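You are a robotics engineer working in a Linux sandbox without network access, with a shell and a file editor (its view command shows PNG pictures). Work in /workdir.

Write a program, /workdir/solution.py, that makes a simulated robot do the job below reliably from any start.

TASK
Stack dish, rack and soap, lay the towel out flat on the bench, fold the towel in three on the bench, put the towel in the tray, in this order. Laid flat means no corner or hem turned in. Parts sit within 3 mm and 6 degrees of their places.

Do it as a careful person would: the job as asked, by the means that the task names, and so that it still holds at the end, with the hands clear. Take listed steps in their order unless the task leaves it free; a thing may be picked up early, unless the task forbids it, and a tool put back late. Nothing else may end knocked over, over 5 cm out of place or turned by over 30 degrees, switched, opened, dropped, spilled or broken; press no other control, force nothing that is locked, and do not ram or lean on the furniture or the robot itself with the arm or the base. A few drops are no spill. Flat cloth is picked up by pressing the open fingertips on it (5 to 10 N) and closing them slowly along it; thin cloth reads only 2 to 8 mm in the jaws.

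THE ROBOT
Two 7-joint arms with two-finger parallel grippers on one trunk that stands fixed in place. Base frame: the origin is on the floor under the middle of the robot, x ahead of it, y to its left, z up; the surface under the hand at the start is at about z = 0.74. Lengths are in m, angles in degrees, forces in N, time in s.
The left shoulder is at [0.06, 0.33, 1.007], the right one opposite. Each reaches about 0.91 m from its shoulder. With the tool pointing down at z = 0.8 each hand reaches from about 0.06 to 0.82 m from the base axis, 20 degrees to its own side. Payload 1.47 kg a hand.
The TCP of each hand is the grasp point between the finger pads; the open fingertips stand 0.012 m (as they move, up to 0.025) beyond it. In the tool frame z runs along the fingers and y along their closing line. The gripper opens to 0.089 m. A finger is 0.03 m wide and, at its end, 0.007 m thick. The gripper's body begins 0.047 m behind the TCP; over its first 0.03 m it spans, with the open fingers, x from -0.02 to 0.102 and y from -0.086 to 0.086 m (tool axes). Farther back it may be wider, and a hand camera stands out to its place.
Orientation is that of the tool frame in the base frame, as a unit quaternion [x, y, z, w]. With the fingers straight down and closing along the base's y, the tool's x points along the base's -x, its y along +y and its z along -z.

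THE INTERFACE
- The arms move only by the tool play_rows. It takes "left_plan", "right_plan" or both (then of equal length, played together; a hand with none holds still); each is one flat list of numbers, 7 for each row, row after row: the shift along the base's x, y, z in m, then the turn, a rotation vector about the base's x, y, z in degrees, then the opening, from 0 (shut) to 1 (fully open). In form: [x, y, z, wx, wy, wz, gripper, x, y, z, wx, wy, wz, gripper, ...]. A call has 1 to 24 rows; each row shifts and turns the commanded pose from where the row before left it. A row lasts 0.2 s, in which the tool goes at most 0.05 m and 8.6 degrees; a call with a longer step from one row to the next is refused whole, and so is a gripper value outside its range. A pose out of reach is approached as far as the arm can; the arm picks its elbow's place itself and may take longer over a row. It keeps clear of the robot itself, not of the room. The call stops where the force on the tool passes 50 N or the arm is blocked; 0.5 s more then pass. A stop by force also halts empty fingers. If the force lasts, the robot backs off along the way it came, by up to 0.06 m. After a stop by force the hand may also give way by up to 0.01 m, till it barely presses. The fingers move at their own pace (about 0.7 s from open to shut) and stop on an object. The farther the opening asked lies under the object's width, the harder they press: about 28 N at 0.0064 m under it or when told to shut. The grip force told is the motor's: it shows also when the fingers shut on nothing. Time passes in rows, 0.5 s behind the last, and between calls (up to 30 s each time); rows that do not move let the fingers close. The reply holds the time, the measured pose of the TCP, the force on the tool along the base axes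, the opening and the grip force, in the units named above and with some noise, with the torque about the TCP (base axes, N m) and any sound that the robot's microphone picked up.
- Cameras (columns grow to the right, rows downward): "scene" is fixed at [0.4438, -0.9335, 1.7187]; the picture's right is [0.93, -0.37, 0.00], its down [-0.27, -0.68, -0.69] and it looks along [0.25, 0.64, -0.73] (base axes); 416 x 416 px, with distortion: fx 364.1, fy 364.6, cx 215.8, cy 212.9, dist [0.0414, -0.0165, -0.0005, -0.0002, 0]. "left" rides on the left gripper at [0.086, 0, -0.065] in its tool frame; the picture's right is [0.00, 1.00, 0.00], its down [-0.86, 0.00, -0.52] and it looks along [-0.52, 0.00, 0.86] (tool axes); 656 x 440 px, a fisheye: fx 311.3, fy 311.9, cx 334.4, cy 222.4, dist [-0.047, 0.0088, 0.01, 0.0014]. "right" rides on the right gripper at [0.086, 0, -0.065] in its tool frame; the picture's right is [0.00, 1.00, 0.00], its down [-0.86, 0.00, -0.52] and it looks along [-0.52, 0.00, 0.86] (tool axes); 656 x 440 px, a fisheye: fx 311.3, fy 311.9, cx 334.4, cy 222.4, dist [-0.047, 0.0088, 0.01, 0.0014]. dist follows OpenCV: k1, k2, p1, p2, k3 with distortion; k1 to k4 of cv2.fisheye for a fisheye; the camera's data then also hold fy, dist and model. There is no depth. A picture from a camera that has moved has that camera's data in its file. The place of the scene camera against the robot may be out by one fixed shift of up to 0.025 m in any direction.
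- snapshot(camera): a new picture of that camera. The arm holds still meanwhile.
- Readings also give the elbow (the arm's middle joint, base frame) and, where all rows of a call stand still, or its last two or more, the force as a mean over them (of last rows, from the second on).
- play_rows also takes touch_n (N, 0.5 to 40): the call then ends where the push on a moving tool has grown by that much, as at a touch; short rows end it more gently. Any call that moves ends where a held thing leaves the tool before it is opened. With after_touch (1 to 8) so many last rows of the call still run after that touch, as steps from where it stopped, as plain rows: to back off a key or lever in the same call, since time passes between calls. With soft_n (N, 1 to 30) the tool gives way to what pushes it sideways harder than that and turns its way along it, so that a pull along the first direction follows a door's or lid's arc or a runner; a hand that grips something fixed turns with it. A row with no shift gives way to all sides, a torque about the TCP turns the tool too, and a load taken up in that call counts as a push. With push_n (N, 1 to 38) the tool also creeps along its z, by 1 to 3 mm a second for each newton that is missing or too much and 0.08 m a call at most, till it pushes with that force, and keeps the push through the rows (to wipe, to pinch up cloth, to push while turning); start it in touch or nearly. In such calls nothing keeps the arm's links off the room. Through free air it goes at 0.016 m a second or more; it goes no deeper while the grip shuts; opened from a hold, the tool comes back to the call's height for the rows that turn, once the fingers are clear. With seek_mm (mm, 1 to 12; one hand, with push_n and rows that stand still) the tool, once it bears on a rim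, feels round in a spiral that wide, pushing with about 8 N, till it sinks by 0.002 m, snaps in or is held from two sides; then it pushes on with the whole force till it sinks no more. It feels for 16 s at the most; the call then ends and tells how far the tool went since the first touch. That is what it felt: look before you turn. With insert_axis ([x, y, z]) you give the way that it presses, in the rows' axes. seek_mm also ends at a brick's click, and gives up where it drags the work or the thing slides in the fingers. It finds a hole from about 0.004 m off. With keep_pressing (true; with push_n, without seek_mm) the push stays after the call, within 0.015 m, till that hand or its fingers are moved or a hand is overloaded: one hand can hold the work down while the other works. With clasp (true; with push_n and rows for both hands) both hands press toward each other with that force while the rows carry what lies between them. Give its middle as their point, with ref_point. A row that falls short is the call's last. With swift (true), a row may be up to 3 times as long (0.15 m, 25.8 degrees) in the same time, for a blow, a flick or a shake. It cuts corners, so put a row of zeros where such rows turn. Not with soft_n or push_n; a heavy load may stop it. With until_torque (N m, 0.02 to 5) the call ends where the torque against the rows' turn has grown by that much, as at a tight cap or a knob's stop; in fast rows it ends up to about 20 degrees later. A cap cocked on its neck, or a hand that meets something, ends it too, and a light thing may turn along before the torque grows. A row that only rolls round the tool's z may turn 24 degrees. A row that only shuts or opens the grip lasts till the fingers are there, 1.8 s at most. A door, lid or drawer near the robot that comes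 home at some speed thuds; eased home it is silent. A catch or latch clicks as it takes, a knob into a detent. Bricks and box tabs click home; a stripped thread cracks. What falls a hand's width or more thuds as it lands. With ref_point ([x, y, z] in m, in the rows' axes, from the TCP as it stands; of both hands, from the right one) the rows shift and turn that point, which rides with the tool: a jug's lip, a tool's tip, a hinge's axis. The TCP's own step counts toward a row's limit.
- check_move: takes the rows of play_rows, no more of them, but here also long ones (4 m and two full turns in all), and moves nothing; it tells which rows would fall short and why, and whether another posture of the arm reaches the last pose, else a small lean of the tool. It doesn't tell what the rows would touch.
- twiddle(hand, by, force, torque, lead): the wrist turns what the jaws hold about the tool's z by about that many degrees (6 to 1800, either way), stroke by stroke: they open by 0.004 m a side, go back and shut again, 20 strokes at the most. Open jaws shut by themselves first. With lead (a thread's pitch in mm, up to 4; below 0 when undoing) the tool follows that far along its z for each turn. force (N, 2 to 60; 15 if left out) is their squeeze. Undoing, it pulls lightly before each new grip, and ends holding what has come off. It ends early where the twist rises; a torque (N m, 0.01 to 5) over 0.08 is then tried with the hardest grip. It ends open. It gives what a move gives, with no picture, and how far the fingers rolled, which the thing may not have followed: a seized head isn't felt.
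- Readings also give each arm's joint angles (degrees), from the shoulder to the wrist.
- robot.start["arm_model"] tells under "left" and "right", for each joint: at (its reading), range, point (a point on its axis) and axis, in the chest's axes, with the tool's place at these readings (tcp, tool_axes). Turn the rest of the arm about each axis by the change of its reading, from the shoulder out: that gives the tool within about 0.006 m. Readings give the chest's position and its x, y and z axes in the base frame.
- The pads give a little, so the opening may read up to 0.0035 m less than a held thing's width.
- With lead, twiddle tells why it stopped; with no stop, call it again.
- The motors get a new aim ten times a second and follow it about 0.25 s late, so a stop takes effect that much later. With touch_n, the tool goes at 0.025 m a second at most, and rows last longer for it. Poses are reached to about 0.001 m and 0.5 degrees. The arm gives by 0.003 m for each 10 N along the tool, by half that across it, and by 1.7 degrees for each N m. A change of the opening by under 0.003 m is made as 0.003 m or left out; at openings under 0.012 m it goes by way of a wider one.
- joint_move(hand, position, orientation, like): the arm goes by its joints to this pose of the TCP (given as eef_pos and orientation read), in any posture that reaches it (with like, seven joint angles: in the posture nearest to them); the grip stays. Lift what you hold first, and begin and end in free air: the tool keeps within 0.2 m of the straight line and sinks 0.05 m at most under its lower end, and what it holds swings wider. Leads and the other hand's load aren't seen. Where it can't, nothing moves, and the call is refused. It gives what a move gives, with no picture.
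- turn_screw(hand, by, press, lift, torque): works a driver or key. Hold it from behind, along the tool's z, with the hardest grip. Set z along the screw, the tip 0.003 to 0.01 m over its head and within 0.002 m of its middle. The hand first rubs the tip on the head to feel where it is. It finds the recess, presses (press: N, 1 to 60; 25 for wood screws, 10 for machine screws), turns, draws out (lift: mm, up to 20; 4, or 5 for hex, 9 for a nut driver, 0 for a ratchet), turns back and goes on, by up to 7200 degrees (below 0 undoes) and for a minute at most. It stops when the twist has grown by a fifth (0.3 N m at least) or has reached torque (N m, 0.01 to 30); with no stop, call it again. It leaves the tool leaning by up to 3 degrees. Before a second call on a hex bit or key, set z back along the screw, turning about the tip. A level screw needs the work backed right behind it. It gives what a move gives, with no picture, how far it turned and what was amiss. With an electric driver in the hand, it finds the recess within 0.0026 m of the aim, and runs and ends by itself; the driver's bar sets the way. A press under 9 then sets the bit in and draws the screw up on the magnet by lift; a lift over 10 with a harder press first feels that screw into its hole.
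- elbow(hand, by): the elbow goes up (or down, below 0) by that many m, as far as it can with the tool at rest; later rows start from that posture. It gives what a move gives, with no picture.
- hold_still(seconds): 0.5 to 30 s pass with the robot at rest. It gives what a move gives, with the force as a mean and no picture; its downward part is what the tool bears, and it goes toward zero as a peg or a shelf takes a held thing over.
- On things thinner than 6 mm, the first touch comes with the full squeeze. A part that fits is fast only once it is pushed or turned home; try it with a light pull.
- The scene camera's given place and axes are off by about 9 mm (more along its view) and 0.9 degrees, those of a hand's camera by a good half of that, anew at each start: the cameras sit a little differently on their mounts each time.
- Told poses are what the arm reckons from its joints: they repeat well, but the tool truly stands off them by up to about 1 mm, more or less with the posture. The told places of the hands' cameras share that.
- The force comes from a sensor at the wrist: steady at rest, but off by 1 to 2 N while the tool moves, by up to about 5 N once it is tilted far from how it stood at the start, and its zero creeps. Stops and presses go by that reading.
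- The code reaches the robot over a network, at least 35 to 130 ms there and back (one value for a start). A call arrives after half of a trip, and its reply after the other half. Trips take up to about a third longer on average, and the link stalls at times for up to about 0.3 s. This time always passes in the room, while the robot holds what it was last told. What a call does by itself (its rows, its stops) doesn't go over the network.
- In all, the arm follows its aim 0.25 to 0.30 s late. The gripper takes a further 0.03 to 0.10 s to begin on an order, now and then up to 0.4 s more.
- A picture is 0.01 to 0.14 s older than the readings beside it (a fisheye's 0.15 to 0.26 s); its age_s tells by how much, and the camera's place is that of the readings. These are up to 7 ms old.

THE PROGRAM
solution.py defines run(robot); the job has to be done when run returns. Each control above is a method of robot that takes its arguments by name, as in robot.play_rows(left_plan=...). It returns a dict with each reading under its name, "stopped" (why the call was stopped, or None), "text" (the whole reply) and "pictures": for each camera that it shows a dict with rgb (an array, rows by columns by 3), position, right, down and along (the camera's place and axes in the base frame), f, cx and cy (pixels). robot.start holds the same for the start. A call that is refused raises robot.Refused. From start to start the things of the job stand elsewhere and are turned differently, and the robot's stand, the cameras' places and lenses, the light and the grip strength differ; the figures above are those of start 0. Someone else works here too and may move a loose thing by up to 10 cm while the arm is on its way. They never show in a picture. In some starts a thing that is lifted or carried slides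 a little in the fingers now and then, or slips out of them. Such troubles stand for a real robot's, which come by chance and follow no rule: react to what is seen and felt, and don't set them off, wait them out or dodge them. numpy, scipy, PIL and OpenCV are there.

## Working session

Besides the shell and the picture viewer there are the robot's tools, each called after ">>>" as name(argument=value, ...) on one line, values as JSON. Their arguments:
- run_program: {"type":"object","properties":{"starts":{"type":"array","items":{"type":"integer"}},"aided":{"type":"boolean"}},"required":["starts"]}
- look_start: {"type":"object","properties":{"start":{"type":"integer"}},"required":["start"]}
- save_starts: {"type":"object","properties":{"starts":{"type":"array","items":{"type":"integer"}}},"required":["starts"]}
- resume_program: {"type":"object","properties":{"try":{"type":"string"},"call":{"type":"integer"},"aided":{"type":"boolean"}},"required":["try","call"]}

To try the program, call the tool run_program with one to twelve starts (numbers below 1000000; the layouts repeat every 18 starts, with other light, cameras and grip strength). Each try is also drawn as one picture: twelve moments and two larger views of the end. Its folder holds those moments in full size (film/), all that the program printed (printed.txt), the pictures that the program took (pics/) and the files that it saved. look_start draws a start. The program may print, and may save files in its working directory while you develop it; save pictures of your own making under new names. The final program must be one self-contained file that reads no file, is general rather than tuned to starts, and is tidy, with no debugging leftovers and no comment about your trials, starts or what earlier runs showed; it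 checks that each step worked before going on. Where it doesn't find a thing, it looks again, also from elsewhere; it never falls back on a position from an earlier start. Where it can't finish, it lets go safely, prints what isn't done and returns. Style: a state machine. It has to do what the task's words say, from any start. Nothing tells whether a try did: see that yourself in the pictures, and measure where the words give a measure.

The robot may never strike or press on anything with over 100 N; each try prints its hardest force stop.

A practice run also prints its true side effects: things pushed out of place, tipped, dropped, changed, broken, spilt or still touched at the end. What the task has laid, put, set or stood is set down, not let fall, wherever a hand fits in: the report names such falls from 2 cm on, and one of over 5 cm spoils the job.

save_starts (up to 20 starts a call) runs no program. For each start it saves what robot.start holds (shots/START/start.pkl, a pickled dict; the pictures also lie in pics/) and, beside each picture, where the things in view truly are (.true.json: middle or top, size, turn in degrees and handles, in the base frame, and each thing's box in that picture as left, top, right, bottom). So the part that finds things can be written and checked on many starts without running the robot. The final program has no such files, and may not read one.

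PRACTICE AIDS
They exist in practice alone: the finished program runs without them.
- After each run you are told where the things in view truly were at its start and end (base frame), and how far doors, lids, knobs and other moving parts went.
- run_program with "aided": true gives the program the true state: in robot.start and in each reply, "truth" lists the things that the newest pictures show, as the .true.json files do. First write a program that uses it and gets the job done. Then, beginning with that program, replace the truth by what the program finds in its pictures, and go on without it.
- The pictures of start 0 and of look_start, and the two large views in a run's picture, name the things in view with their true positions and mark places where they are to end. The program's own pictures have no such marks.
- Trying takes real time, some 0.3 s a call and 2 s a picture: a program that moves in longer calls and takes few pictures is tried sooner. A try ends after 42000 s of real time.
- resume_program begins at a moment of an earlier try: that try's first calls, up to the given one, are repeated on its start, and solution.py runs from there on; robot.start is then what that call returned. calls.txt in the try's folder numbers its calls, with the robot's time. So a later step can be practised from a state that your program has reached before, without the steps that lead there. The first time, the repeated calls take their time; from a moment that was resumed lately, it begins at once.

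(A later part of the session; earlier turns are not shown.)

```bash
cd /workdir && cat src/b_vision.py src/d_eyes.py
```

```text
# ---------------------------------------------------------------- pictures

UNSEEN, WOOD, PINK, GREEN, WHITE, GREY, DARK = range(7)
TINTS = {WOOD: (0.0, 0.0), PINK: (0.15, 0.38), GREEN: (-0.41, 0.02), GREY: (-0.21, 0.30)}
BENCH_SIZE = (0.8, 1.2)
TRAY_SIZE, TRAY_WALL, TRAY_TOP = (0.365, 0.215), 0.0075, BENCH_Z + 0.028


class View:
    """A hand camera's picture. Colours are taken relative to the bench's wood, which undoes any cast."""

    def __init__(self, rig, hand, picture, mount):
        self.hand, self.picture, self.mount = hand, picture, mount
        self.rgb = np.asarray(picture["rgb"], np.float32)
        self.seen = self.unhidden(rig)
        logs = np.log(cv2.GaussianBlur(self.rgb, (0, 0), 1.0) + 4.0)
        colour = np.dstack([logs[..., 0] - logs[..., 1], logs[..., 2] - logs[..., 1], logs[..., 1]])
        warm = self.seen & (colour[..., 2] > 3.7) & (colour[..., 0] > 0.03) & (colour[..., 1] < -0.17)
        if warm.sum() < 2000:
            raise Trouble("the bench is not in the picture")
        self.colour = colour - np.median(colour[warm], axis=0)

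    def camera(self, mount=None):
        """The camera's place and axes, with the correction (shift, turn) of its mount."""
        mount = self.mount if mount is None else mount
        axes = np.array([self.picture[k] for k in ("right", "down", "along")], float)
        return self.picture["position"] + mount[:3] @ axes, Rotation.from_rotvec(mount[3:]).as_matrix() @ axes

    def project(self, points, mount=None):
        place, axes = self.camera(mount)
        p, pic = (points - place) @ axes.T, self.picture
        off = np.maximum(np.hypot(p[..., 0], p[..., 1]), 1e-9)
        angle = np.minimum(np.arctan2(off, p[..., 2]), 1.5)
        scale = angle * np.polyval(np.r_[pic["dist"][::-1], 1.0], angle ** 2) / off
        return np.stack([pic["cx"] + pic["f"] * scale * p[..., 0], pic["cy"] + pic["fy"] * scale * p[..., 1]], -1)

    def unhidden(self, rig):
        """The pixels inside the lens's circle that neither the own gripper nor the other arm covers."""
        seen = np.zeros(self.rgb.shape[:2], np.uint8)
        cv2.circle(seen, (int(self.picture["cx"]), int(self.picture["cy"])), int(1.0 * self.picture["f"]), 1, -1)
        tool, half = rig.pose(self.hand), rig.opening(self.hand) / 2
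        tip = tip_reach(2 * half) + 0.001
        boxes = [((-0.017, 0.017), (half - 0.002, half + 0.011), (tip - 0.035, tip)),
                 ((-0.018, 0.018), (half - 0.002, half + 0.024), (tip - 0.065, tip - 0.035)),
                 ((-0.022, 0.022), (half * 0.6, half + 0.04), (-0.1, tip - 0.055)),
                 ((-0.04, 0.04), (0.0, 0.06), (-0.1, -0.052))]
        for box, side in itertools.product(boxes, (1, -1)):
            corners = np.array(list(itertools.product(*box))) * [1, side, 1]
            pairs = np.array([(a + b) / 2 for a, b in itertools.combinations_with_replacement(corners, 2)])
            pixels = self.project(tool.p + pairs @ tool.axes.T)
            cv2.fillConvexPoly(seen, cv2.convexHull(pixels.astype(np.int32)), 0)
        other = OTHER[self.hand]
        shell = unit([p for p in itertools.product((-1, 0, 1), repeat=3) if any(p)])
        place, axes = self.camera()
        for ball, radius in zip(rig.arm[other].balls(rig.joints(other)), Arm.RADII + 0.012):
            if (ball - place) @ axes[2] > radius:
                cv2.fillConvexPoly(seen, cv2.convexHull(self.project(ball + radius * shell).astype(np.int32)), 0)
        return cv2.erode(seen, np.ones((7, 7), np.uint8), borderValue=0) > 0

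    def sample(self, image, pixels):
        """The picture's values at pixels that are given in rows and columns."""
        return cv2.remap(image.astype(np.float32), pixels.astype(np.float32), None, cv2.INTER_LINEAR)

    def classes(self, points):
        """What is seen at these points of the room."""
        pixels = self.project(points)
        colour = self.sample(self.colour, pixels)
        nearest = np.argmin([length(colour[..., :2] - tint) for tint in TINTS.values()], axis=0)
        found = np.array(list(TINTS))[nearest]
        found[(found == GREY) & (colour[..., 2] > 0.14)] = WHITE
        found[(found == GREY) & (colour[..., 2] < -0.5)] = DARK
        found[self.sample(self.seen, pixels) < 0.99] = UNSEEN
        return found


class Grid:
    """Points on a level plane, laid out like a picture's pixels."""

    def __init__(self, middle, half, z, pitch):
        self.pitch = pitch
        self.low = np.asarray(middle[:2], float) - half
        steps = np.arange(int(2 * half / pitch) + 1) * pitch
        self.points = at(self.low + np.stack(np.meshgrid(steps, steps), -1), z)

    def place(self, pixels):
        return self.low + np.asarray(pixels, float) * self.pitch

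    def pixels(self, xy):
        return (np.asarray(xy)[..., :2] - self.low) / self.pitch

    def read(self, image, xy):
        pixels = self.pixels(xy)
        return ndimage.map_coordinates(image.astype(np.float32), [pixels[..., 1], pixels[..., 0]], order=1)

    def blobs(self, mask, least_area):
        """The connected parts of a mask, the largest first."""
        labels, count = ndimage.label(mask)
        areas = np.bincount(labels.ravel(), minlength=count + 1)[1:] * self.pitch ** 2
        return [labels == k + 1 for k in np.argsort(-areas) if areas[k] >= least_area]

    def box(self, mask):
        """The least rectangle round a mask, its long axis first."""
        middle, size, angle = cv2.minAreaRect(np.argwhere(mask)[:, ::-1].astype(np.float32))
        if size[0] < size[1]:
            size, angle = size[::-1], angle + 90
        return Patch(self.place(middle), wrap(angle, 180), (np.array(size) + 1) * self.pitch)

    def match(self, evidence, size, angles, profile):
        """The rectangle of this size that fits the evidence best, and how well.

        The profile tells what the evidence counts for, by its distance outside the rectangle's edge.
        """
        reach = int((length(size) / 2 + max(profile)) / self.pitch) + 1
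        offsets = np.stack(np.meshgrid(*[np.arange(-reach, reach + 1) * self.pitch] * 2), -1)

        def fit(angle):
            kernel = np.interp(Patch((0, 0), angle, size).gap(offsets), list(profile), list(profile.values()))
            score = cv2.filter2D(evidence.astype(np.float32), -1, kernel, borderType=cv2.BORDER_CONSTANT)
            _, top, _, where = cv2.minMaxLoc(score)
            return top * self.pitch ** 2, angle, where

        rough = max(map(fit, angles))[1]
        score, angle, where = max(map(fit, rough + (angles[1] - angles[0]) * np.linspace(-0.8, 0.8, 9)))
        return Patch(self.place(where), angle, size), score


def find_bench(views):
    """The bench's top, its first axis pointing away from the robot."""
    grid = Grid((0.7, 0.0), 1.0, BENCH_Z, 0.006)
    evidence = 0.0
    for view in views:
        found = view.classes(grid.points)
        evidence = evidence + np.where(found == WOOD, 1.0, np.where(found == UNSEEN, 0.0, -0.5))
    return grid.match(evidence, BENCH_SIZE, np.arange(-45.0, 46.0, 3.0), {-0.004: 1, 0.004: -1, 0.06: -1, 0.064: 0})[0]


def find_tray(view, bench):
    """The tray, by its bright rim and the shade inside that, or None."""
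    grid = Grid(view.camera()[0], 0.6, TRAY_TOP, 0.003)
    wood = (view.classes(grid.points) == WOOD) & (bench.gap(grid.points) < 0.03)
    bright = view.sample(view.colour[..., 2], view.project(grid.points)) * wood
    around = cv2.GaussianBlur(bright, (0, 0), 4) / (cv2.GaussianBlur(wood.astype(np.float32), (0, 0), 4) + 1e-3)
    evidence = np.clip(bright - around, -0.15, 0.15) * wood
    tray, score = grid.match(evidence, TRAY_SIZE, bench.angle + np.arange(-90.0, 90.0, 2.5),
                             {-0.028: 0, -0.023: 0.3, -0.013: -1, -0.004: 1, 0.003: 0})
    return tray if score > 0.0004 else None, score


# ---------------------------------------------------------------- looking

class Eyes:
    """Takes pictures with the hand cameras, from poses that the arms have room for."""

    def __init__(self, rig):
        self.rig = rig
        self.mount = {h: np.zeros(6) for h in HANDS}

    def look(self, hand):
        picture = self.rig.robot.snapshot(camera=hand)["pictures"][hand]
        return View(self.rig, hand, picture, self.mount[hand])

    def rise(self, hand, z):
        """Takes a hand straight up to this height, if it is lower."""
        pose = self.rig.pose(hand)
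        if pose.p[2] < z - 0.01:
            lifted = pose.raised(z - pose.p[2])
            self.rig.follow({hand: lifted})

    def look_over(self, hand, target, height, turn, lean):
        """A picture from above the target; the wrist is turned by about `turn` from the arm's own bearing."""
        rig, arm, plans = self.rig, self.rig.arm[hand], []
        out = arm.azimuth(target)
        for more, less, ahead in itertools.product((0, 25, -25, 50, -50, 90, -90), (0, 12), (0.0, -0.06, 0.06, -0.14)):
            yaw = out + turn + more
            pose = Pose((0, 0, 0), yaw, heading(yaw) * (lean - less))
            place = at(np.asarray(target)[:2] + ahead * heading(out), BENCH_Z + height) - pose.axes @ CAMERA_IN_TOOL
            plans.append((abs(more) / 40 + less / 15 + abs(ahead) / 0.04, [pose.moved_to(place)]))
        pose = rig.pick(hand, [plan[1:] for plan in sorted(plans, key=lambda plan: plan[0])], rig.joints(OTHER[hand]))[0][0]
        self.rise(hand, min(pose.p[2], BENCH_Z + 0.13))
        rig.go(hand, pose, settle=2)
        return self.look(hand)

    def park(self, hand):
        """Puts a hand in front of its own shoulder, out of the other's way."""
        rig = self.rig
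        plans = [([Pose(at(rig.arm[hand].shoulder[:2] + reach * heading(rig.bench.angle + SIDE[hand] * swing), BENCH_Z + 0.31),
                        rig.bench.angle)],) for swing, reach in itertools.product((0, -10, -20), (0.34, 0.40))]
        pose = rig.pick(hand, plans)[0][0]
        if length(rig.pose(hand).p - pose.p) > 0.02:
            self.rise(hand, BENCH_Z + 0.15)
            rig.go(hand, pose)
```

```bash
cd /workdir && cat src/c_parts.py
```

```text
# ---------------------------------------------------------------- dish, rack, soap, board

SIZES = {"dish": (0.120, 0.084, 0.020), "rack": (0.104, 0.068, 0.018), "soap": (0.076, 0.046, 0.024)}
BOARD_SIZE, BOARD_Z = (0.28, 0.15), BENCH_Z + 0.013
DISH_WALL, DISH_FLOOR = 0.0068, 0.0055
SLAT_WIDTH, SLAT_PITCH, SLAT_HEIGHT, RAIL_FROM = 0.010, 0.016, 0.006, 0.042
SLATS = np.array([-1.5, -0.5, 0.5, 1.5]) * SLAT_PITCH
SOAP_ROUNDING = 0.006
CHANNELS = {"dish": (0.0, 0.3, 0.7), "rack": (1.0, 0.0, -1.0), "soap": (-1.2, 1.8, -0.3)}


def edge_marks(look):
    """Points on a part's upper edges, each with the level direction in which the picture gets darker.

    A held rack is seen from one end, where the lower edge of its rail shows better than its slats' ends.
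    """
    x, y, z = np.array(SIZES[look.split()[-1]]) / 2
    marks = []

    def rectangle(x, y, z, outward, spare, count):
        for side in (1, -1):
            marks.extend((s, side * y, z, 0, side * outward, 0) for s in np.linspace(spare - x, x - spare, count))
            marks.extend((side * x, s, z, side * outward, 0, 0) for s in np.linspace(spare - y, y - spare, count))

    if look == "dish":
        rectangle(x, y, z, 1, 0.005, 12)
        rectangle(x - DISH_WALL, y - DISH_WALL, z, -1, 0.005, 10)
    elif look == "soap":
        rectangle(x, y, z, 1, 0.008, 12)
    else:
        for slat, side in itertools.product(SLATS, (1, -1)):
            marks.extend((s, slat + side * SLAT_WIDTH / 2, z, 0, side, 0) for s in np.linspace(-0.038, 0.038, 7))
        for gap, side in itertools.product((-SLAT_PITCH, 0.0, SLAT_PITCH), (1, -1) if look == "rack" else (1, 1)):
            marks.extend((side * RAIL_FROM, gap + s, z - SLAT_HEIGHT, -side, 0, 0) for s in (-0.001, 0.001))
        if look == "rack":
            for slat, side in itertools.product(SLATS, (1, -1)):
                marks.extend((side * x, slat + s, z, side, 0, 0) for s in (-0.002, 0.0, 0.002))
        else:
            marks.extend((x - 0.0004, s, -z, 1, 0, 0) for s in np.linspace(-0.03, 0.03, 14))
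    return np.array(marks, float).reshape(-1, 2, 3).transpose(1, 0, 2)


class Part:
    """The pose of the dish, the rack or the soap: its middle, and its axes (long, short, up) as columns."""

    MARKS = {look: edge_marks(look) for look in (*SIZES, "held rack")}

    def __init__(self, kind, p, axes, held=False):
        self.kind, self.p, self.axes, self.held = kind, np.array(p, float), np.array(axes, float), held
        self.look = "held rack" if held and kind == "rack" else kind
        self.size = np.array(SIZES[kind])
        self.yaw = bearing(self.axes[:, 0])
        self.tilt = np.degrees(np.arccos(min(1.0, self.axes[2, 2])))
        self.patch = Patch(self.p, self.yaw, self.size[:2])
        self.support = 0.0

    def place(self, local):
        return self.p + np.asarray(local) @ self.axes.T

    def nudged(self, change):
        return Part(self.kind, self.p + change[:3], Rotation.from_rotvec(change[3:]).as_matrix() @ self.axes, self.held)

    def raised(self, dz):
        return self.nudged(np.r_[0.0, 0.0, dz, 0.0, 0.0, 0.0])

    def reversed(self):
        return self.nudged(np.r_[0.0, 0.0, 0.0, np.pi * self.axes[:, 2]])

    def facing(self, yaw):
        """The same pose, told with the long axis near this yaw."""
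        return self if abs(wrap(self.yaw - yaw)) <= 90 else self.reversed()

    def edges(self, eye):
        """The edge points as seen from the eye, with their darker sides and the edges' directions."""
        local, outward = self.MARKS[self.look]
        if self.look == "held rack" and (eye - self.p) @ self.axes[:, 0] < 0:
            return self.reversed().edges(eye)
        points, outward = self.place(local), outward @ self.axes.T
        along = np.cross(self.axes[:, 2], outward)
        if self.kind == "soap":
            points = points - SOAP_ROUNDING * (outward + self.axes[:, 2])
            side_shows = ((eye - points) * outward).sum(-1, keepdims=True) > SOAP_ROUNDING
            points = points - side_shows * (self.size[2] - 2 * SOAP_ROUNDING) * self.axes[:, 2]
            outward = unit(np.cross(points - eye, along))
            points = points + SOAP_ROUNDING * outward
        return points, outward, along

    def covers(self, eye, points):
        """Whether this part lies in the way from the eye to the points."""
        start, ends = (eye - self.p) @ self.axes, (points - self.p) @ self.axes
        hidden = np.zeros(len(points), bool)
        for height in self.size[2] * np.array([0.5, 0.0]):
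            share = (start[2] - height) / (start[2] - ends[:, 2])
            crossing = start[:2] + share[:, None] * (ends[:, :2] - start[:2])
            hidden |= (share < 0.995) & (np.abs(crossing) < self.size[:2] / 2 + 0.001).all(-1)
        return hidden


def match_edges(view, part, others, reach):
    """For the part's edge points in sight: where the picture has the edge, and the direction across it."""
    eye = view.camera()[0]
    points, outward, along = part.edges(eye)
    pixels = view.project(points)
    tangent = unit(view.project(points + 0.001 * along) - pixels)
    normal = tangent[:, ::-1] * [1, -1]
    normal *= np.sign(((view.project(points + 0.001 * outward) - pixels) * normal).sum(-1))[:, None]
    offsets = np.arange(-reach - 1.5, reach + 1.6, 0.5)
    lines = pixels[:, None] + offsets[:, None] * normal[:, None]
    channel = view.rgb @ CHANNELS[part.kind]
    profile = np.mean([view.sample(channel, lines + s * tangent[:, None]) for s in (-1.0, 0.0, 1.0)], axis=0)
    slope = -ndimage.gaussian_filter1d(profile, 1.5, axis=1, order=1, mode="nearest") * 2
    peaks = (slope[:, 1:-1] >= slope[:, :-2]) & (slope[:, 1:-1] > slope[:, 2:])
    best = 1 + np.argmax(peaks * slope[:, 1:-1] * np.exp(-0.5 * (offsets[1:-1] / reach) ** 2), axis=1)
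    before, top, after = (slope[np.arange(len(best)), best + k] for k in (-1, 0, 1))
    shift = offsets[best] + 0.25 * (before - after) / np.minimum(before - 2 * top + after, -1e-6)
    in_sight = view.sample(view.seen, lines).min(1) > 0.99
    for other in others:
        if other.kind != part.kind and other.p[2] > part.p[2] + 0.002:
            in_sight &= ~other.covers(eye, points)
    found = in_sight & (top > 3.0) & (np.abs(shift) <= reach + 1)
    return in_sight, found, pixels + shift[:, None] * normal, normal


def fit_parts(views, parts, reaches=(7, 5, 3, 2), heights=None, rest=(), calibrate=False):
    """Moves the parts, and if asked the camera on its mount, till their edges lie on those in the pictures.

    The kinds in `heights` are known to lie level with their middles that high. The `rest` may hide some edges.
    """
    mount = views[0].mount
    for reach in reaches:
        matches = [[match_edges(v, part, [*parts, *rest], reach) for v in views] for part in parts]

        def misses(change):
            trial = mount + change[-6:] * calibrate
            terms = [0.5 * trial / np.repeat([0.004, 0.008], 3) if calibrate else change[-6:]]
            for k, part in enumerate(parts):
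                own = change[6 * k:6 * k + 6]
                moved = part.nudged(own)
                terms.append(own / np.repeat([0.01, 0.15], 3))
                if part.kind in (heights or {}):
                    terms.append(np.tile(np.r_[moved.axes[:2, 2] / 0.05, (moved.p[2] - heights[part.kind]) / 0.01], 100))
                for view, (_, found, pixels, normal) in zip(views, matches[k]):
                    seen_at = view.project(moved.edges(view.camera(trial)[0])[0], trial)
                    terms.append(((seen_at - pixels) * normal).sum(-1)[found])
            return np.concatenate(terms)

        change = optimize.least_squares(misses, np.zeros(6 * len(parts) + 6), loss="cauchy", f_scale=0.25 * reach,
                                        x_scale=0.001, max_nfev=8).x
        parts = [part.nudged(change[6 * k:6 * k + 6]) for k, part in enumerate(parts)]
        mount += change[-6:] * calibrate
    for part in parts:
        hits = sight = 0
        for view in views:
            in_sight, found, pixels, _ = match_edges(view, part, [*parts, *rest], 2)
            hits += (found & (length(view.project(part.edges(view.camera()[0])[0]) - pixels) < 1.0)).sum()
            sight += in_sight.sum()
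        part.support = hits / max(sight, 0.25 * len(views) * len(Part.MARKS[part.look][0]))
    return parts


def calibrate(views, parts):
    """Finds how the camera sits on its mount from pictures of the parts that were taken all round."""
    parts = fit_parts(views, parts, (10, 7, 5, 3), calibrate=True)
    parts = [refit(views, part) for part in parts]
    heights = {}
    for part in parts:
        resting = min((z + part.size[2] / 2 for z in (BENCH_Z, BOARD_Z)), key=lambda z: abs(z - part.p[2]))
        if part.tilt < 5 and abs(resting - part.p[2]) < 0.0045:
            heights[part.kind] = resting
    return fit_parts(views, parts, (3, 2, 2), heights, calibrate=True)


def refit(views, guess):
    """Fits one part; where its edges do not all match, also from guesses that are tilted."""
    best = fit_parts(views, [guess], (9, 6, 4, 3, 2))[0]
    for angle in (0, 180, 90, 270, 45, 135, 225, 315):
        if best.support > 0.93:
            break
        tilted = guess.nudged(np.r_[0.0, 0.0, 0.0, 0.22 * heading(guess.yaw + angle), 0.0])
        best = max(best, fit_parts(views, [tilted], (7, 4, 3, 2))[0], key=lambda part: part.support)
    return best


def guess_part(view, kind, bench, around, half, z):
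    """Rough poses of a part, from its colour or its stripes on the level z."""
    grid = Grid(around, half, z, 0.002)
    found = view.classes(grid.points)
    found[bench.gap(grid.points) > -0.005] = UNSEEN
    colour = view.sample(view.colour, view.project(grid.points))
    size = np.array(SIZES[kind])
    if kind == "rack":
        patches = [match_slats(grid, np.where(found == UNSEEN, 0.0, np.minimum(colour[..., 2] + colour[..., 0], 0.0)))]
    else:
        mask = found == GREEN if kind == "soap" else np.isin(found, (WHITE, GREY)) & (colour[..., 2] > -0.1)
        mask = ndimage.binary_opening(ndimage.binary_fill_holes(ndimage.binary_closing(mask, iterations=2)), iterations=2)
        patches = [grid.box(blob) for blob in grid.blobs(mask, 0.3 * size[0] * size[1])]
        patches = [p for p in patches if (np.abs(p.size / size[:2] - 1) < 0.45).all()]
    return [Part(kind, at(p.middle, z - size[2] * (0.0 if kind == "soap" else 0.5)), turn_z(p.angle)) for p in patches]


def match_slats(grid, brightness):
    """The place where four bright slats have three dark gaps between them."""
    offsets = np.stack(np.meshgrid(*[np.arange(-32, 33) * grid.pitch] * 2), -1)
    best = (-np.inf, None)
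    for angle in np.arange(-90.0, 90.0, 3.0):
        u, v = np.moveaxis(np.abs(Patch((0, 0), angle, (0, 0)).local(offsets)), -1, 0)
        inside = (v < SLATS[-1] + SLAT_WIDTH / 2) & (u < SIZES["rack"][0] / 2)
        gaps = inside & (np.abs(wrap(v, SLAT_PITCH)) < (SLAT_PITCH - SLAT_WIDTH) / 2) & (u < RAIL_FROM)
        slats = inside & (np.abs(wrap(v, SLAT_PITCH)) > (SLAT_PITCH - SLAT_WIDTH) / 2)
        score = cv2.filter2D(brightness.astype(np.float32), -1, slats / slats.sum() - gaps / gaps.sum())
        _, top, _, where = cv2.minMaxLoc(score)
        if top > best[0]:
            best = (top, Patch(grid.place(where), angle, SIZES["rack"][:2]))
    return best[1]


def find_part(view, kind, bench, around, half, z=BOARD_Z + 0.015):
    """The part's pose from one picture, or None."""
    parts = [refit([view], guess) for guess in guess_part(view, kind, bench, around, half, z)]
    return max((part for part in parts if part.support > 0.6), key=lambda part: part.support, default=None)


def find_board(views, bench):
    grid = Grid(bench.place([-0.15, 0.0]), 0.65, BOARD_Z, 0.004)
    evidence = 0.0
    for view in views:
        found = view.classes(grid.points)
        evidence = evidence + ((found == DARK) + 0.2 * (found == GREY) - 0.3 * (found == WOOD))
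    evidence = evidence * (bench.gap(grid.points) < -0.005) / len(views)
    board, score = grid.match(evidence, BOARD_SIZE, np.arange(-90.0, 90.0, 5.0), {-0.002: 1, 0.002: -1, 0.02: -1, 0.022: 0})
    return board if score > 0.008 else None
```

```bash
cd /workdir && cat src/e_stack.py
```

```text
# ---------------------------------------------------------------- stacking

GRIP_DEPTH = {"dish": 0.011, "rack": 0.008, "soap": 0.015}
RACK_SEAT = DISH_FLOOR + (SIZES["rack"][2] - SIZES["dish"][2]) / 2
SIGHT_NOISE = {"rack": (0.0026, 0.003, 2.5, 6.0), "soap": (0.001, 0.003, 1.5, 5.0)}
SEATED = {"rack": (0.003, 0.004, 4.0, 5.5), "soap": (0.0018, 0.005, 3.5, 6.0)}
SOAP_SEAT = RACK_SEAT + (SIZES["rack"][2] + SIZES["soap"][2]) / 2


def grasps(part):
    """Ways to take a part, as (cost, TCP, tool axes, opening before, width held)."""
    long, short, up = part.axes.T
    top = part.p + part.size[2] / 2 * up
    holds = []
    if part.kind == "dish":
        for side, shift in itertools.product((1, -1), (0.0, 0.02, -0.02)):
            wall = top + side * (part.size[1] - DISH_WALL) / 2 * short + shift * long
            holds += [(20 * abs(shift) + cost, wall, long, DISH_WALL, room, 0.0) for room, cost in ((0.01, 0), (0.005, 0.5))]
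    else:
        width = part.size[1] if part.kind == "soap" else 2 * SLATS[-1] + SLAT_WIDTH
        pitches = (0.0, 18.0, -18.0) if part.kind == "soap" else (0.0,)
        for shift, (room, cost), pitch in itertools.product((0.0, 0.012, -0.012), ((0.008, 0), (0.004, 0.5)), pitches):
            holds.append((60 * abs(shift) + cost + abs(pitch) / 20, top + shift * long, long, width, room, pitch))
        if part.kind == "soap":
            holds.append((2.0, top, short, part.size[0], 0.006, 0.0))
    for (cost, point, edge, width, room, pitch), sign, shallow in itertools.product(holds, (1, -1), (0.0, 0.003)):
        closing = np.cross(-up, sign * edge)
        axes = Rotation.from_rotvec(pitch * closing, degrees=True).as_matrix() @ np.c_[sign * edge, closing, -up]
        tcp = point - (GRIP_DEPTH[part.kind] - shallow) * up - tip_reach(width) * axes[:, 2]
        yield cost + 1000 * shallow, tcp, axes, min(width + 2 * room, FULL_OPENING), width


def finger_room(tcp, axes, opening, obstacles):
    """The gap between the open fingers and those obstacles, given as (patch, top), that reach up to them."""
    gap = 0.05
    for side in (1, -1):
        tip = tcp + axes @ [0.0, side * (opening / 2 + 0.005), 0.022]
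        finger = Patch(tip, bearing(axes[:, 0]), (0.032, 0.012))
        gap = min([gap] + [finger.gap_to(patch) for patch, top in obstacles if top > tip[2] - 0.003])
    return gap


def obstacle(part):
    return part.patch, part.p[2] + np.abs(part.axes[2]) @ part.size / 2


def carried(tool, part, goal):
    """The tool's pose that brings a held part to the goal."""
    turn = goal.axes @ part.axes.T
    return Pose.from_axes(goal.p + turn @ (tool.p - part.p), turn @ tool.axes, tool.yaw + wrap(goal.yaw - part.yaw))


def riding(part, before, after):
    """Where a held part is after the tool has moved."""
    turn = after.axes @ before.axes.T
    return Part(part.kind, after.p + turn @ (part.p - before.p), turn @ part.axes, held=True)


def offset(part, goal):
    """How far a part is from its goal: level distance, height, turn and tilt."""
    tilt = np.degrees(length(part.axes[:, 2] - goal.axes[:, 2]))
    return np.array([length((part.p - goal.p)[:2]), abs(part.p[2] - goal.p[2]), abs(wrap(part.yaw - goal.yaw, 180)), tilt])


class Stacker:
    """Finds, takes and sets down the dish, the rack and the soap with one hand."""

    def __init__(self, rig, eyes, hand, board):
        self.rig, self.eyes, self.hand, self.board = rig, eyes, hand, board
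        self.parts = {}
        self.held = self.width = None
        self.rack_offset = np.zeros(3)

    def survey(self):
        """Looks at the parts from all round, which also tells how the camera sits on its mount."""
        rig, side, views = self.rig, SIDE[self.hand], []
        out = heading(rig.arm[self.hand].azimuth(self.board.middle))
        for ahead, height, turn, lean in ((-0.07, 0.29, 125, 15), (0.0, 0.38, 85, 22), (0.10, 0.29, 20, 28), (0.02, 0.28, -55, 5)):
            views.append(self.eyes.look_over(self.hand, self.board.middle + ahead * out, height, side * turn, lean))
        found = [next(filter(None, (find_part(v, kind, rig.bench, self.board.middle, 0.28) for v in views[1:])), None)
                 for kind in SIZES]
        if sum(part is not None for part in found) < 2:
            raise Trouble("the parts are not in sight")
        self.parts = {part.kind: part for part in calibrate(views, [part for part in found if part])}
        self.board = find_board(views[1:3], rig.bench) or self.board
        return views

    def search(self, kind):
        """Finds a part anew, from one place after another."""
        last = self.parts[kind].p[:2] if kind in self.parts else self.board.middle
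        bench = self.rig.bench
        for target, height, turn in ((last, 0.27, 70), (self.board.middle, 0.38, 85), (last, 0.33, 0),
                                     (bench.place([-0.2, 0.1 * SIDE[self.hand]]), 0.4, 85)):
            view = self.eyes.look_over(self.hand, target, height, SIDE[self.hand] * turn, 22)
            part = find_part(view, kind, bench, target, height * 0.7)
            if part:
                self.parts[kind] = part
                return part
        raise Trouble(f"the {kind} is not to be found")

    def recheck(self, view, kind):
        """The part's pose in a new picture, or None."""
        known = self.parts[kind]
        part = fit_parts([view], [known], (5, 3, 2), rest=self.parts.values())[0]
        if part.support < 0.75:
            found = find_part(view, kind, self.rig.bench, known.p, 0.17, known.p[2] + 0.008)
            part = max(part, found or part, key=lambda p: p.support)
        if part.support < 0.6:
            return None
        self.parts[kind] = part.facing(known.yaw)
        return self.parts[kind]

    def relocate(self):
        """Finds all three parts again."""
        view = self.eyes.look_over(self.hand, self.board.middle, 0.33, SIDE[self.hand] * 85, 22)
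        for kind in [kind for kind in SIZES if kind not in self.parts or not self.recheck(view, kind)]:
            self.search(kind)
        self.board = find_board([view], self.rig.bench) or self.board

    def obstacles(self, kind):
        return [obstacle(part) for part in self.parts.values() if part.kind != kind] + [(self.board, BOARD_Z)]

    def site_cost(self, dish):
        """How ill a level dish would stand here, or None if it cannot."""
        bench, board, patch = self.rig.bench, self.board, dish.patch
        others = [part for part in self.parts.values() if part.kind != "dish"]
        gap = min([0.03] + [patch.gap_to(part.patch) for part in others])
        reach = length(patch.middle - self.rig.arm[self.hand].shoulder[:2])
        if gap < 0.007 or not 0.29 < reach < 0.68 or bench.gap(patch.corners()).max() > -0.02:
            return None
        if dish.p[2] > BOARD_Z + 0.003 and board.gap(patch.middle) < -0.026:
            cost = 40 * np.maximum(board.gap(patch.corners()), 0.0).max()
        elif dish.p[2] < BOARD_Z + 0.003 and board.gap_to(patch) > 0.008:
            cost = 2.0
        else:
            return None
        for part in others:
            if not any(finger_room(tcp, axes, opening, [obstacle(dish)]) > 0.005
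                       for _, tcp, axes, opening, _ in grasps(part)):
                return None
        inward = SIDE[self.hand] * (bench.local(board.middle)[1] - bench.local(patch.corners())[:, 1]).max()
        to_wall = bench.size[1] / 2 - abs(bench.local(patch.middle)[1])
        return cost + 40 * (0.03 - gap) + 30 * max(inward - 0.06, 0.0) + 40 * max(0.2 - to_wall, 0.0) + 8 * max(0.36 - reach, 0.0)

    def dish_site(self):
        """Where the dish should go to stand firm and out of the towel's way; None if it stands well."""
        dish, sites = self.parts["dish"], []
        spots = [(u, v, BOARD_Z) for u in np.arange(-0.1, 0.101, 0.01) for v in (-0.045, -0.03, -0.015, 0.0, 0.015, 0.03, 0.045)]
        spots += [(u, v, BENCH_Z) for u in (-0.22, -0.2, 0.2, 0.22) for v in (-0.04, 0.0, 0.04)]
        for (u, v, z), turn in itertools.product(spots, (0, 90)):
            yaw = dish.yaw + wrap(self.board.angle + turn - dish.yaw, 180)
            site = Part("dish", at(self.board.place([u, v]), z + dish.size[2] / 2), turn_z(yaw))
            cost = self.site_cost(site)
            if cost is not None:
                sites.append((cost + abs(yaw - dish.yaw) / 300 + length(site.p - dish.p), site))
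        here = self.site_cost(dish) if dish.tilt < 3 else None
        if not sites and here is None:
            raise Trouble("there is no room for the dish")
        cost, site = min(sites, key=lambda pair: pair[0], default=(np.inf, None))
        return None if here is not None and here < cost + 0.5 else site

    def seat(self, kind):
        """The place of the rack in the dish, or of the soap on the rack."""
        dish = self.parts["dish"]
        local = [0.0, 0.0, RACK_SEAT] if kind == "rack" else self.rack_offset / 2 + [0.0, 0.0, SOAP_SEAT]
        return Part(kind, dish.place(local), dish.axes)

    def plans(self, part, goal):
        """Paths that take the part to the goal, the easiest first, each with its grasp."""
        arm, found = self.rig.arm[self.hand], []
        goals = [goal.facing(part.yaw)] if part.kind == "dish" else [goal, goal.reversed()]
        for (cost, tcp, axes, opening, width), end in itertools.product(grasps(part), goals):
            room = finger_room(tcp, axes, opening, self.obstacles(part.kind))
            grasp = Pose.from_axes(tcp, axes, arm.azimuth(tcp))
            drop = carried(grasp, part, end)
            if part.kind == "dish":
                room = min(room, finger_room(drop.p, drop.axes, opening, self.obstacles(part.kind)))
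            if room > 0.002:
                cost += abs(drop.yaw - grasp.yaw) / 200 + 100 * max(0.006 - room, 0.0)
                cost += sum(abs(SIDE[self.hand] * (p.yaw - arm.azimuth(p.p)) - 20) for p in (grasp, drop)) / 300
                path = [grasp.backed(0.06), grasp, grasp.raised(0.04), drop.raised(0.04), drop, drop.raised(0.06)]
                found.append((cost, path, opening, width, end.yaw))
        return [plan[1:] for plan in sorted(found, key=lambda plan: plan[0])]

    def take(self, kind, goal):
        """Takes a part, once two looks agree on where it lies. Gives the yaw that it is to end with."""
        rig, hand = self.rig, self.hand
        for _ in range(5):
            part = self.parts[kind]
            path, opening, width, end_yaw = rig.pick(hand, self.plans(part, goal))
            self.eyes.rise(hand, path[0].p[2])
            rig.go(hand, path[0], path[1:], grip=1.0, settle=2)
            seen = self.recheck(self.eyes.look(hand), kind)
            if seen is None:
                self.search(kind)
            elif (offset(seen, part) < (0.004, 0.004, 4, 5)).all():
                break
        else:
            raise Trouble(f"the {kind} does not lie still")
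        grasp = carried(path[1], part, seen)
        rig.follow({hand: grasp.backed(0.028)}, step=0.015, grips={hand: opening / FULL_OPENING}, settle=1)
        again = self.recheck(self.eyes.look(hand), kind)
        if again is None or offset(again, seen)[0] > 0.003:
            raise Trouble(f"the {kind} has been moved")
        if rig.follow({hand: grasp}, step=0.004, touch_n=6):
            raise Trouble(f"the fingers met something at the {kind}")
        rig.set_grip({hand: max(width - 0.009, 0.0) / FULL_OPENING}, rows=3)
        if abs(rig.opening(hand) - width) > 0.004:
            raise Trouble(f"the {kind} is not in the fingers")
        tool, closing = rig.pose(hand), grasp.axes[:, 1]
        centred = riding(seen, grasp, tool.moved_to(grasp.p + closing * ((tool.p - grasp.p) @ closing)))
        self.held, self.width = (centred, tool), width
        return end_yaw

    def load(self):
        """The held part as it should be now."""
        return riding(*self.held, self.rig.pose(self.hand))

    def carry(self, goal, over=False):
        """Moves the held part to the goal; with `over`, just above everything that stands on the way."""
        rig, tool, part = self.rig, self.rig.pose(self.hand), self.load()
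        path = [carried(tool, part, goal)]
        if over:
            clear = max(top for _, top in self.obstacles(part.kind)) + 0.009
            path = [pose.raised(max(clear - 2 * p.p[2] + obstacle(p)[1], 0.004))
                    for pose, p in ((tool, part), (path[0], goal))] + path
        rig.follow({self.hand: path}, step=0.02, turn=6.0, gentle=over, settle=2)
        rig.home_in(self.hand, path[-1])
        if rig.opening(self.hand) < self.width - 0.005:
            raise Trouble(f"the {part.kind} has slipped out")

    def sight(self):
        """Looks at the held part over the dish; tells whether it lies in the fingers as it was thought to."""
        view, part, dish = self.eyes.look(self.hand), self.load(), self.parts["dish"]
        seen = fit_parts([view], [part], (14, 9, 6, 4, 2))[0]
        if seen.support < 0.5:
            raise Trouble(f"the {part.kind} does not show in the fingers")
        under = fit_parts([view], [dish], (8, 5, 3, 2), heights={"dish": dish.p[2]}, rest=[seen])[0]
        if under.support < 0.4 or offset(under, dish)[0] > 0.0035:
            raise Trouble("the dish has been moved")
        slid = offset(seen, part) > SIGHT_NOISE[part.kind]
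        if slid.any():
            self.held = Part(part.kind, seen.p, (seen if slid[2:].any() else part).axes, held=True), self.rig.pose(self.hand)
        return not slid.any()

    def lower(self, goal):
        """Lowers the held part to the goal or till it bears; tells by how much it stays short."""
        rig = self.rig
        end = carried(rig.pose(self.hand), self.load(), goal)
        rig.follow({self.hand: end}, step=0.002, touch_n=3)
        return rig.pose(self.hand).p[2] - end.p[2]

    def let_go(self):
        rig, part = self.rig, self.load()
        rig.set_grip({self.hand: min((self.width + 0.013) / FULL_OPENING, 1.0)}, rows=4)
        self.parts[part.kind], self.held = Part(part.kind, part.p, part.axes), None
        rig.follow({self.hand: rig.pose(self.hand).raised(0.06)}, step=0.012, gentle=True)

    def put_back(self):
        """After trouble: sets what is still held down where it came from."""
        if self.held and self.rig.opening(self.hand) > self.width - 0.005:
            source = self.parts[self.held[0].kind].facing(self.held[0].yaw)
            self.carry(source.raised(0.012), over=True)
            self.lower(source.raised(-0.004))
        if self.held:
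            self.let_go()

    def set_dish(self):
        """Stands the dish where it is firm, if it is not there."""
        site = self.dish_site()
        if site is not None:
            site = site.facing(self.take("dish", site))
            self.carry(site.raised(0.01), over=True)
            if self.lower(site.raised(-0.003)) > 0.008:
                raise Trouble("something is under the dish")
            self.let_go()

    def stack(self, kind):
        """Puts the rack in the dish or the soap on the rack."""
        rig, hand = self.rig, self.hand
        goal = self.seat(kind).facing(self.take(kind, self.seat(kind)))
        hover, stop = (0.021, GRIP_DEPTH["rack"] - 0.003) if kind == "rack" else (0.009, -0.002)
        self.carry(goal.raised(hover), over=True)
        for _ in range(8):
            if self.sight():
                free = rig.wrench(hand)
                if self.lower(goal.raised(stop)) < 0.0055:
                    self.let_go()
                    return
                goal = goal.nudged(np.r_[self.off_the_rim(free), 0.0, 0.0, 0.0])
                rig.follow({hand: rig.pose(hand).raised(0.006)})
            self.carry(goal.raised(hover))
        raise Trouble(f"the {kind} does not go into its place")

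    def off_the_rim(self, free):
        """A small shift away from the side on which the held part bears, as the wrist feels it."""
        self.rig.play({self.hand: [np.r_[np.zeros(6), self.rig.grip[self.hand]]] * 4}, push_n=3, keep_pressing=True)
        part, (force, torque) = self.load(), self.rig.wrench(self.hand) - free
        bears_at = self.rig.pose(self.hand).p + np.cross(force, torque) / max(force @ force, 1.0)
        share = ((bears_at - part.p) @ part.axes)[:2] / (part.size[:2] / 2)
        return -0.0013 * part.axes[:, :2] @ np.clip(share * np.abs(share), -1.0, 1.0)

    def inspect(self, top):
        """Looks at the stack from above; tells whether its top part sits as it should."""
        rig, hand = self.rig, self.hand
        upper = list(SIZES)[1:list(SIZES).index(top) + 1]
        for _ in range(2):
            dish = self.parts["dish"]
            turn = rig.easy_yaw(hand, dish.p, dish.yaw, 90.0, 60 * SIDE[hand]) - rig.arm[hand].azimuth(dish.p)
            view = self.eyes.look_over(hand, dish.p, 0.21, turn, 20)
            fitted = fit_parts([view], [dish] + [self.seat(kind) for kind in upper], (8, 5, 3, 2))
            if fitted[0].support > 0.7:
                break
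            self.search("dish")
        else:
            raise Trouble("the dish does not show clearly")
        dish, part = fitted[0], fitted[-1]
        self.parts["dish"] = dish
        if top == "dish":
            return dish.tilt < 4
        if top == "rack":
            self.rack_offset = np.clip((part.p - dish.p) @ dish.axes, -0.0013, 0.0013) * [1, 1, 0]
        self.parts.update({kind: self.seat(kind) for kind in upper})
        return part.support > 0.55 and (offset(part, self.seat(top)) < SEATED[top]).all()
```

```bash
cd /workdir && cat dev/x_common.py dev/e9.py dev/h.py dev/t2.py dev/mk.sh dev/mont.py; ls runs
```

```text
import time, pickle, traceback
T0=time.time(); LOG=[]; DBG=open('debug.txt','w'); TAG=['']
np.set_printoptions(precision=4,suppress=True,linewidth=200)
def say(*a): print(*a,file=DBG,flush=True)
def brief(t):
    if t['name']=='towel': return 'towel open %.2f top %.3f c %s'%(t['lies_open'],t['top_z'],t['own_corners'])
    return '%s %s y%s t%s'%(t['name'].split()[-1],t['centre'],t['yaw'],t['tilt'])
class Spy:
    def __init__(s,robot): s.r=robot; s.n=0; s.last=robot.start; s.truth=robot.start.get('truth')
    def __getattr__(s,k):
        f=getattr(s.r,k)
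        if k in('start','Refused') or not callable(f): return f
        def call(**kw):
            s.n+=1
            try: l=f(**kw)
            except s.r.Refused as e: say('#',s.n,k,'REFUSED',e); raise
            if k=='snapshot':
                h=kw['camera']; s.truth=l.get('truth')
                if h!='scene':
                    LOG.append(dict(hand=h,tag=TAG[0],call=s.n,mount=MOUNT[0][h].copy() if MOUNT else None,now={a:b for a,b in s.last.items() if a not in('pictures','truth','arm_model')},picture={a:b for a,b in l['pictures'][h].items() if a!='rgb'},truth=l.get('truth')))
                    pickle.dump(LOG,open('log.pkl','wb'))
                say('#',s.n,'LOOK',h,'[%d]'%(len(LOG)-1),*[brief(t) for t in l.get('truth',[]) if t['name'].split()[-1] in WATCH])
                return l
            s.last=l
            hands=[kw['hand']] if 'hand' in kw else [h for h in HANDS if h+'_plan' in kw] or HANDS
            for h in hands:
                say('#',s.n,'%s%s t%.1f'%(k[:5],len(kw.get(h+'_plan',[]))//7 or '',l['clock']),h[0],l[h+'_eef_pos'],'F',l[h+'_contact_force'],*(['T',l[h+'_wrist_torque']] if 'touch_n' in kw else []),'op',l[h+'_opening'],l[h+'_finger_force'],'q',' '.join('%d'%v for v in l[h+'_joint angles']),*['%s=%s'%(a,b) for a,b in kw.items() if a.endswith('_n')],l['stopped'] or '',*[x for x in l['text'].split('\n') if 'reach' in x or 'sound' in x or 'heard' in x])
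            return l
        return call
MOUNT=[]; WATCH=['dish','rack','soap']
def show(v):
    if isinstance(v,Part): return '%s%s y%.1f t%.1f s%.2f'%(v.kind,v.p,v.yaw,v.tilt,v.support)
    if isinstance(v,Patch): return 'patch%s a%.1f %s'%(v.middle,v.angle,v.size)
    if isinstance(v,Pose): return 'pose%s y%.0f l%s'%(v.p,v.yaw,v.lean.round())
    if isinstance(v,(tuple,list)): return '('+', '.join(show(x) for x in v[:6])+')'
    if isinstance(v,dict): return '{'+', '.join('%s:%s'%(k,show(x)) for k,x in v.items())+'}'
    if isinstance(v,View): return 'view'
    if isinstance(v,float): return '%.4f'%v
    if hasattr(v,'__dict__') and type(v).__name__ in('Tip','Sheet'): return type(v).__name__+show({k:x for k,x in v.__dict__.items() if np.size(x)<9 and not isinstance(x,(Grid,View))})
    return str(v)[:150]
def trace(cls,*names):
    for n in names:
        def wrapf(f,n):
            def g(*a,**k):
                say('>',n,*[show(x) for x in a[1:]]); TAG[0]=n
                try: r=f(*a,**k)
                except Trouble as e: say('<',n,'TROUBLE',e); raise
                if r is not None: say('<',n,show(r))
                return r
            return g
        setattr(cls,n,wrapf(getattr(cls,n),n))
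OFF=True
trace(Stacker,'survey','search','relocate','recheck','dish_site','take','sight','lower','let_go','put_back','stack','inspect','off_the_rim')
_fit=fit_parts
def fit_parts(*a,**k):
    r=_fit(*a,**k)
    if TAG[0] in('sight','inspect'): say('  fit',show(r))
    return r
def run(robot):
    robot=Spy(robot); g=Rig(robot); eyes=Eyes(g); MOUNT.append(eyes.mount)
    V=[View(g,h,robot.start['pictures'][h],eyes.mount[h]) for h in HANDS]
    g.bench=find_bench(V); board=find_board(V,g.bench)
    eyes.park('right')
    S=Stacker(g,eyes,'left',board)
    S.survey(); say(show(S.parts),eyes.mount)
    state=0; bad=False
    for k in range(9):
        try:
            if bad or len(S.parts)<3: S.put_back(); S.relocate(); bad=False
            if state==0:
                S.set_dish()
                if not S.inspect('dish'): raise Trouble('dish not level')
                state=1
            elif state==1:
                if OFF:
                    a=int(board.angle*7)%8*45; d=S.parts['dish']; say('OFFSET',a); S.parts['dish']=d.nudged(np.r_[d.axes[:,:2]@heading(a)*0.0028,0,0,0])
                S.stack('rack')
                if not S.inspect('rack'): raise Trouble('rack not seated')
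                state=2
            else:
                S.stack('soap')
                r=S.inspect('soap')
                if not r: raise Trouble('soap not seated %s'%r)
                print('done'); break
        except Trouble as e:
            print('trouble',e); bad=True
"""dev header: loads the sources and gives offline helpers"""
import glob,pickle,sys,time,json,os
for _f in sorted(glob.glob('/workdir/src/[a-y]_*.py')): exec(compile(open(_f).read(),_f,'exec'))
sys.path.insert(0,'/workdir/dev')
from lay import truth
from mont import mont
np.set_printoptions(precision=3,suppress=True,linewidth=190)
class Fake:
    class Refused(Exception): pass
    def __init__(s,n): s.start=pickle.load(open(f'/workdir/shots/{n%18}/start.pkl','rb'))
def true_bench(n):
    b=truth(n%18)['bench']; return Patch(b['top'],wrap(b['yaw']+90,180),(0.8,1.2))
def true_patch(n,name):
    t=truth(n%18)[name]; return Patch(t['centre'],t['yaw'],t['size'][:2])
def load_run(run):
    """-> rig, list of (entry, picture)"""
    n=int(run.split('start')[1]); log=pickle.load(open(f'/workdir/runs/{run}/log.pkl','rb'))
    files=[f for f in sorted(glob.glob(f'/workdir/runs/{run}/pics/*.png')) if not os.path.basename(f).startswith('000') and 'scene' not in f]
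    g=Rig(Fake(n)); g.bench=true_bench(n)
    for e,f in zip(log,files[-len(log):]): e['picture']['rgb']=cv2.imread(f)[...,::-1].copy(); e['file']=f
    return g,log
def view_of(g,e,mount):
    g.now=e['now']; return View(g,e['hand'],e['picture'],mount)
NAMES={'dish':'white soap dish','rack':'slatted soap rack','soap':'green soap','board':'small black work board'}
def tr(e,kind):
    return next((t for t in e['truth'] or [] if t['name']==NAMES.get(kind,kind)),None)
def err(part,t):
    if part is None: return 'NONE'
    if t is None: return 'no truth s%.2f'%part.support
    d=(part.p-t['centre'])*1000
    return '(%.1f %.1f %.1f y%.1f t%.0f/%d s%.2f)'%(*d,wrap(part.yaw-t['yaw'],180),part.tilt,t['tilt'],part.support)
def draw(view,parts,scale=2,pad=25):
    im=cv2.resize(view.rgb[...,::-1].astype(np.uint8),None,fx=scale,fy=scale,interpolation=cv2.INTER_CUBIC); al=[]
    for p in parts:
        if p is None: continue
        px=(view.project(p.edges(view.camera()[0])[0])+0.5)*scale-0.5; al.append(px)
        for u in px: cv2.circle(im,tuple((u*4).astype(int)),4,(0,0,255),-1,cv2.LINE_AA,2)
    if al:
        al=np.vstack(al); lo=np.maximum(al.min(0)-pad,0).astype(int); hi=(al.max(0)+pad).astype(int); im=im[lo[1]:hi[1],lo[0]:hi[0]]
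    return im
exec(open('/workdir/dev/h.py').read())
def show(s,r):
    t=truth(s)['tray inside']; p,sc=r
    return 'None %.5f'%sc if p is None else '(%.0f %.0f a%.1f %.5f)'%(*((p.middle-t['top'][:2])*1000),wrap(p.angle-t['yaw']-90,180),sc)
for s in (0,2,4,5,6,7,9,11,12,15,17):
    g,log=load_run(f'014_start{s}'); t0=time.time()
    V=[View(g,h,g.robot.start['pictures'][h],np.zeros(6)) for h in HANDS]
    b=find_bench(V); tb=true_bench(s); t1=time.time()
    out=[show(s,find_tray(v,g.bench)) for v in V]
    out+=[e['tag']+show(s,find_tray(view_of(g,e,np.zeros(6)),g.bench)) for e in log if e['tag'] in('tray','home')]
    print(s,(tb.local(b.middle)*1000).round(),round(b.angle-tb.angle,1),*out,'%.1f %.1f'%(t1-t0,time.time()-t1))
#!/bin/bash
# usage: mk.sh experiment.py  -> solution.py
cd /workdir; cat src/[a-y]_*.py dev/x_common.py $1 > solution.py; python3 -c "import ast;ast.parse(open('solution.py').read())"
import sys,cv2,numpy as np,os
def mont(files,out,nc=3,scale=1.0,label=True):
    ims=[]
    for f in files:
        im=cv2.imread(f) if isinstance(f,str) else f.copy()
        if scale!=1: im=cv2.resize(im,None,fx=scale,fy=scale,interpolation=cv2.INTER_AREA if scale<1 else cv2.INTER_CUBIC)
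        if label and isinstance(f,str): cv2.putText(im,os.path.basename(f)[:-4],(3,14),0,0.5,(0,255,255),1)
        ims.append(im)
    H=max(i.shape[0] for i in ims);W=max(i.shape[1] for i in ims)
    nr=(len(ims)+nc-1)//nc
    M=np.zeros((H*nr,W*min(nc,len(ims)),3),np.uint8)
    for k,i in enumerate(ims): M[k//nc*H:k//nc*H+i.shape[0],k%nc*W:k%nc*W+i.shape[1]]=i
    cv2.imwrite(out,M)
if __name__=='__main__':
    mont(sys.argv[3:],'/workdir/pics/m.png',int(sys.argv[1]),float(sys.argv[2]))
002_start0
003_start0
004_start0
005_start0
006_start0
007_start0
008_start0
009_start0
010_start0
011_start0
012_start0
013_start0
013_start1
013_start10
014_start0
014_start11
014_start12
014_start15
014_start17
014_start2
014_start3
014_start4
014_start5
014_start6
014_start7
014_start9
015_start0
015_start2
015_start4
015_start5
016_start0
016_start12
016_start2
016_start3
016_start5
016_start6
017_start1
017_start10
017_start11
017_start7
017_start8
017_start9
018_start10
018_start13
018_start14
018_start15
018_start16
018_start7
```

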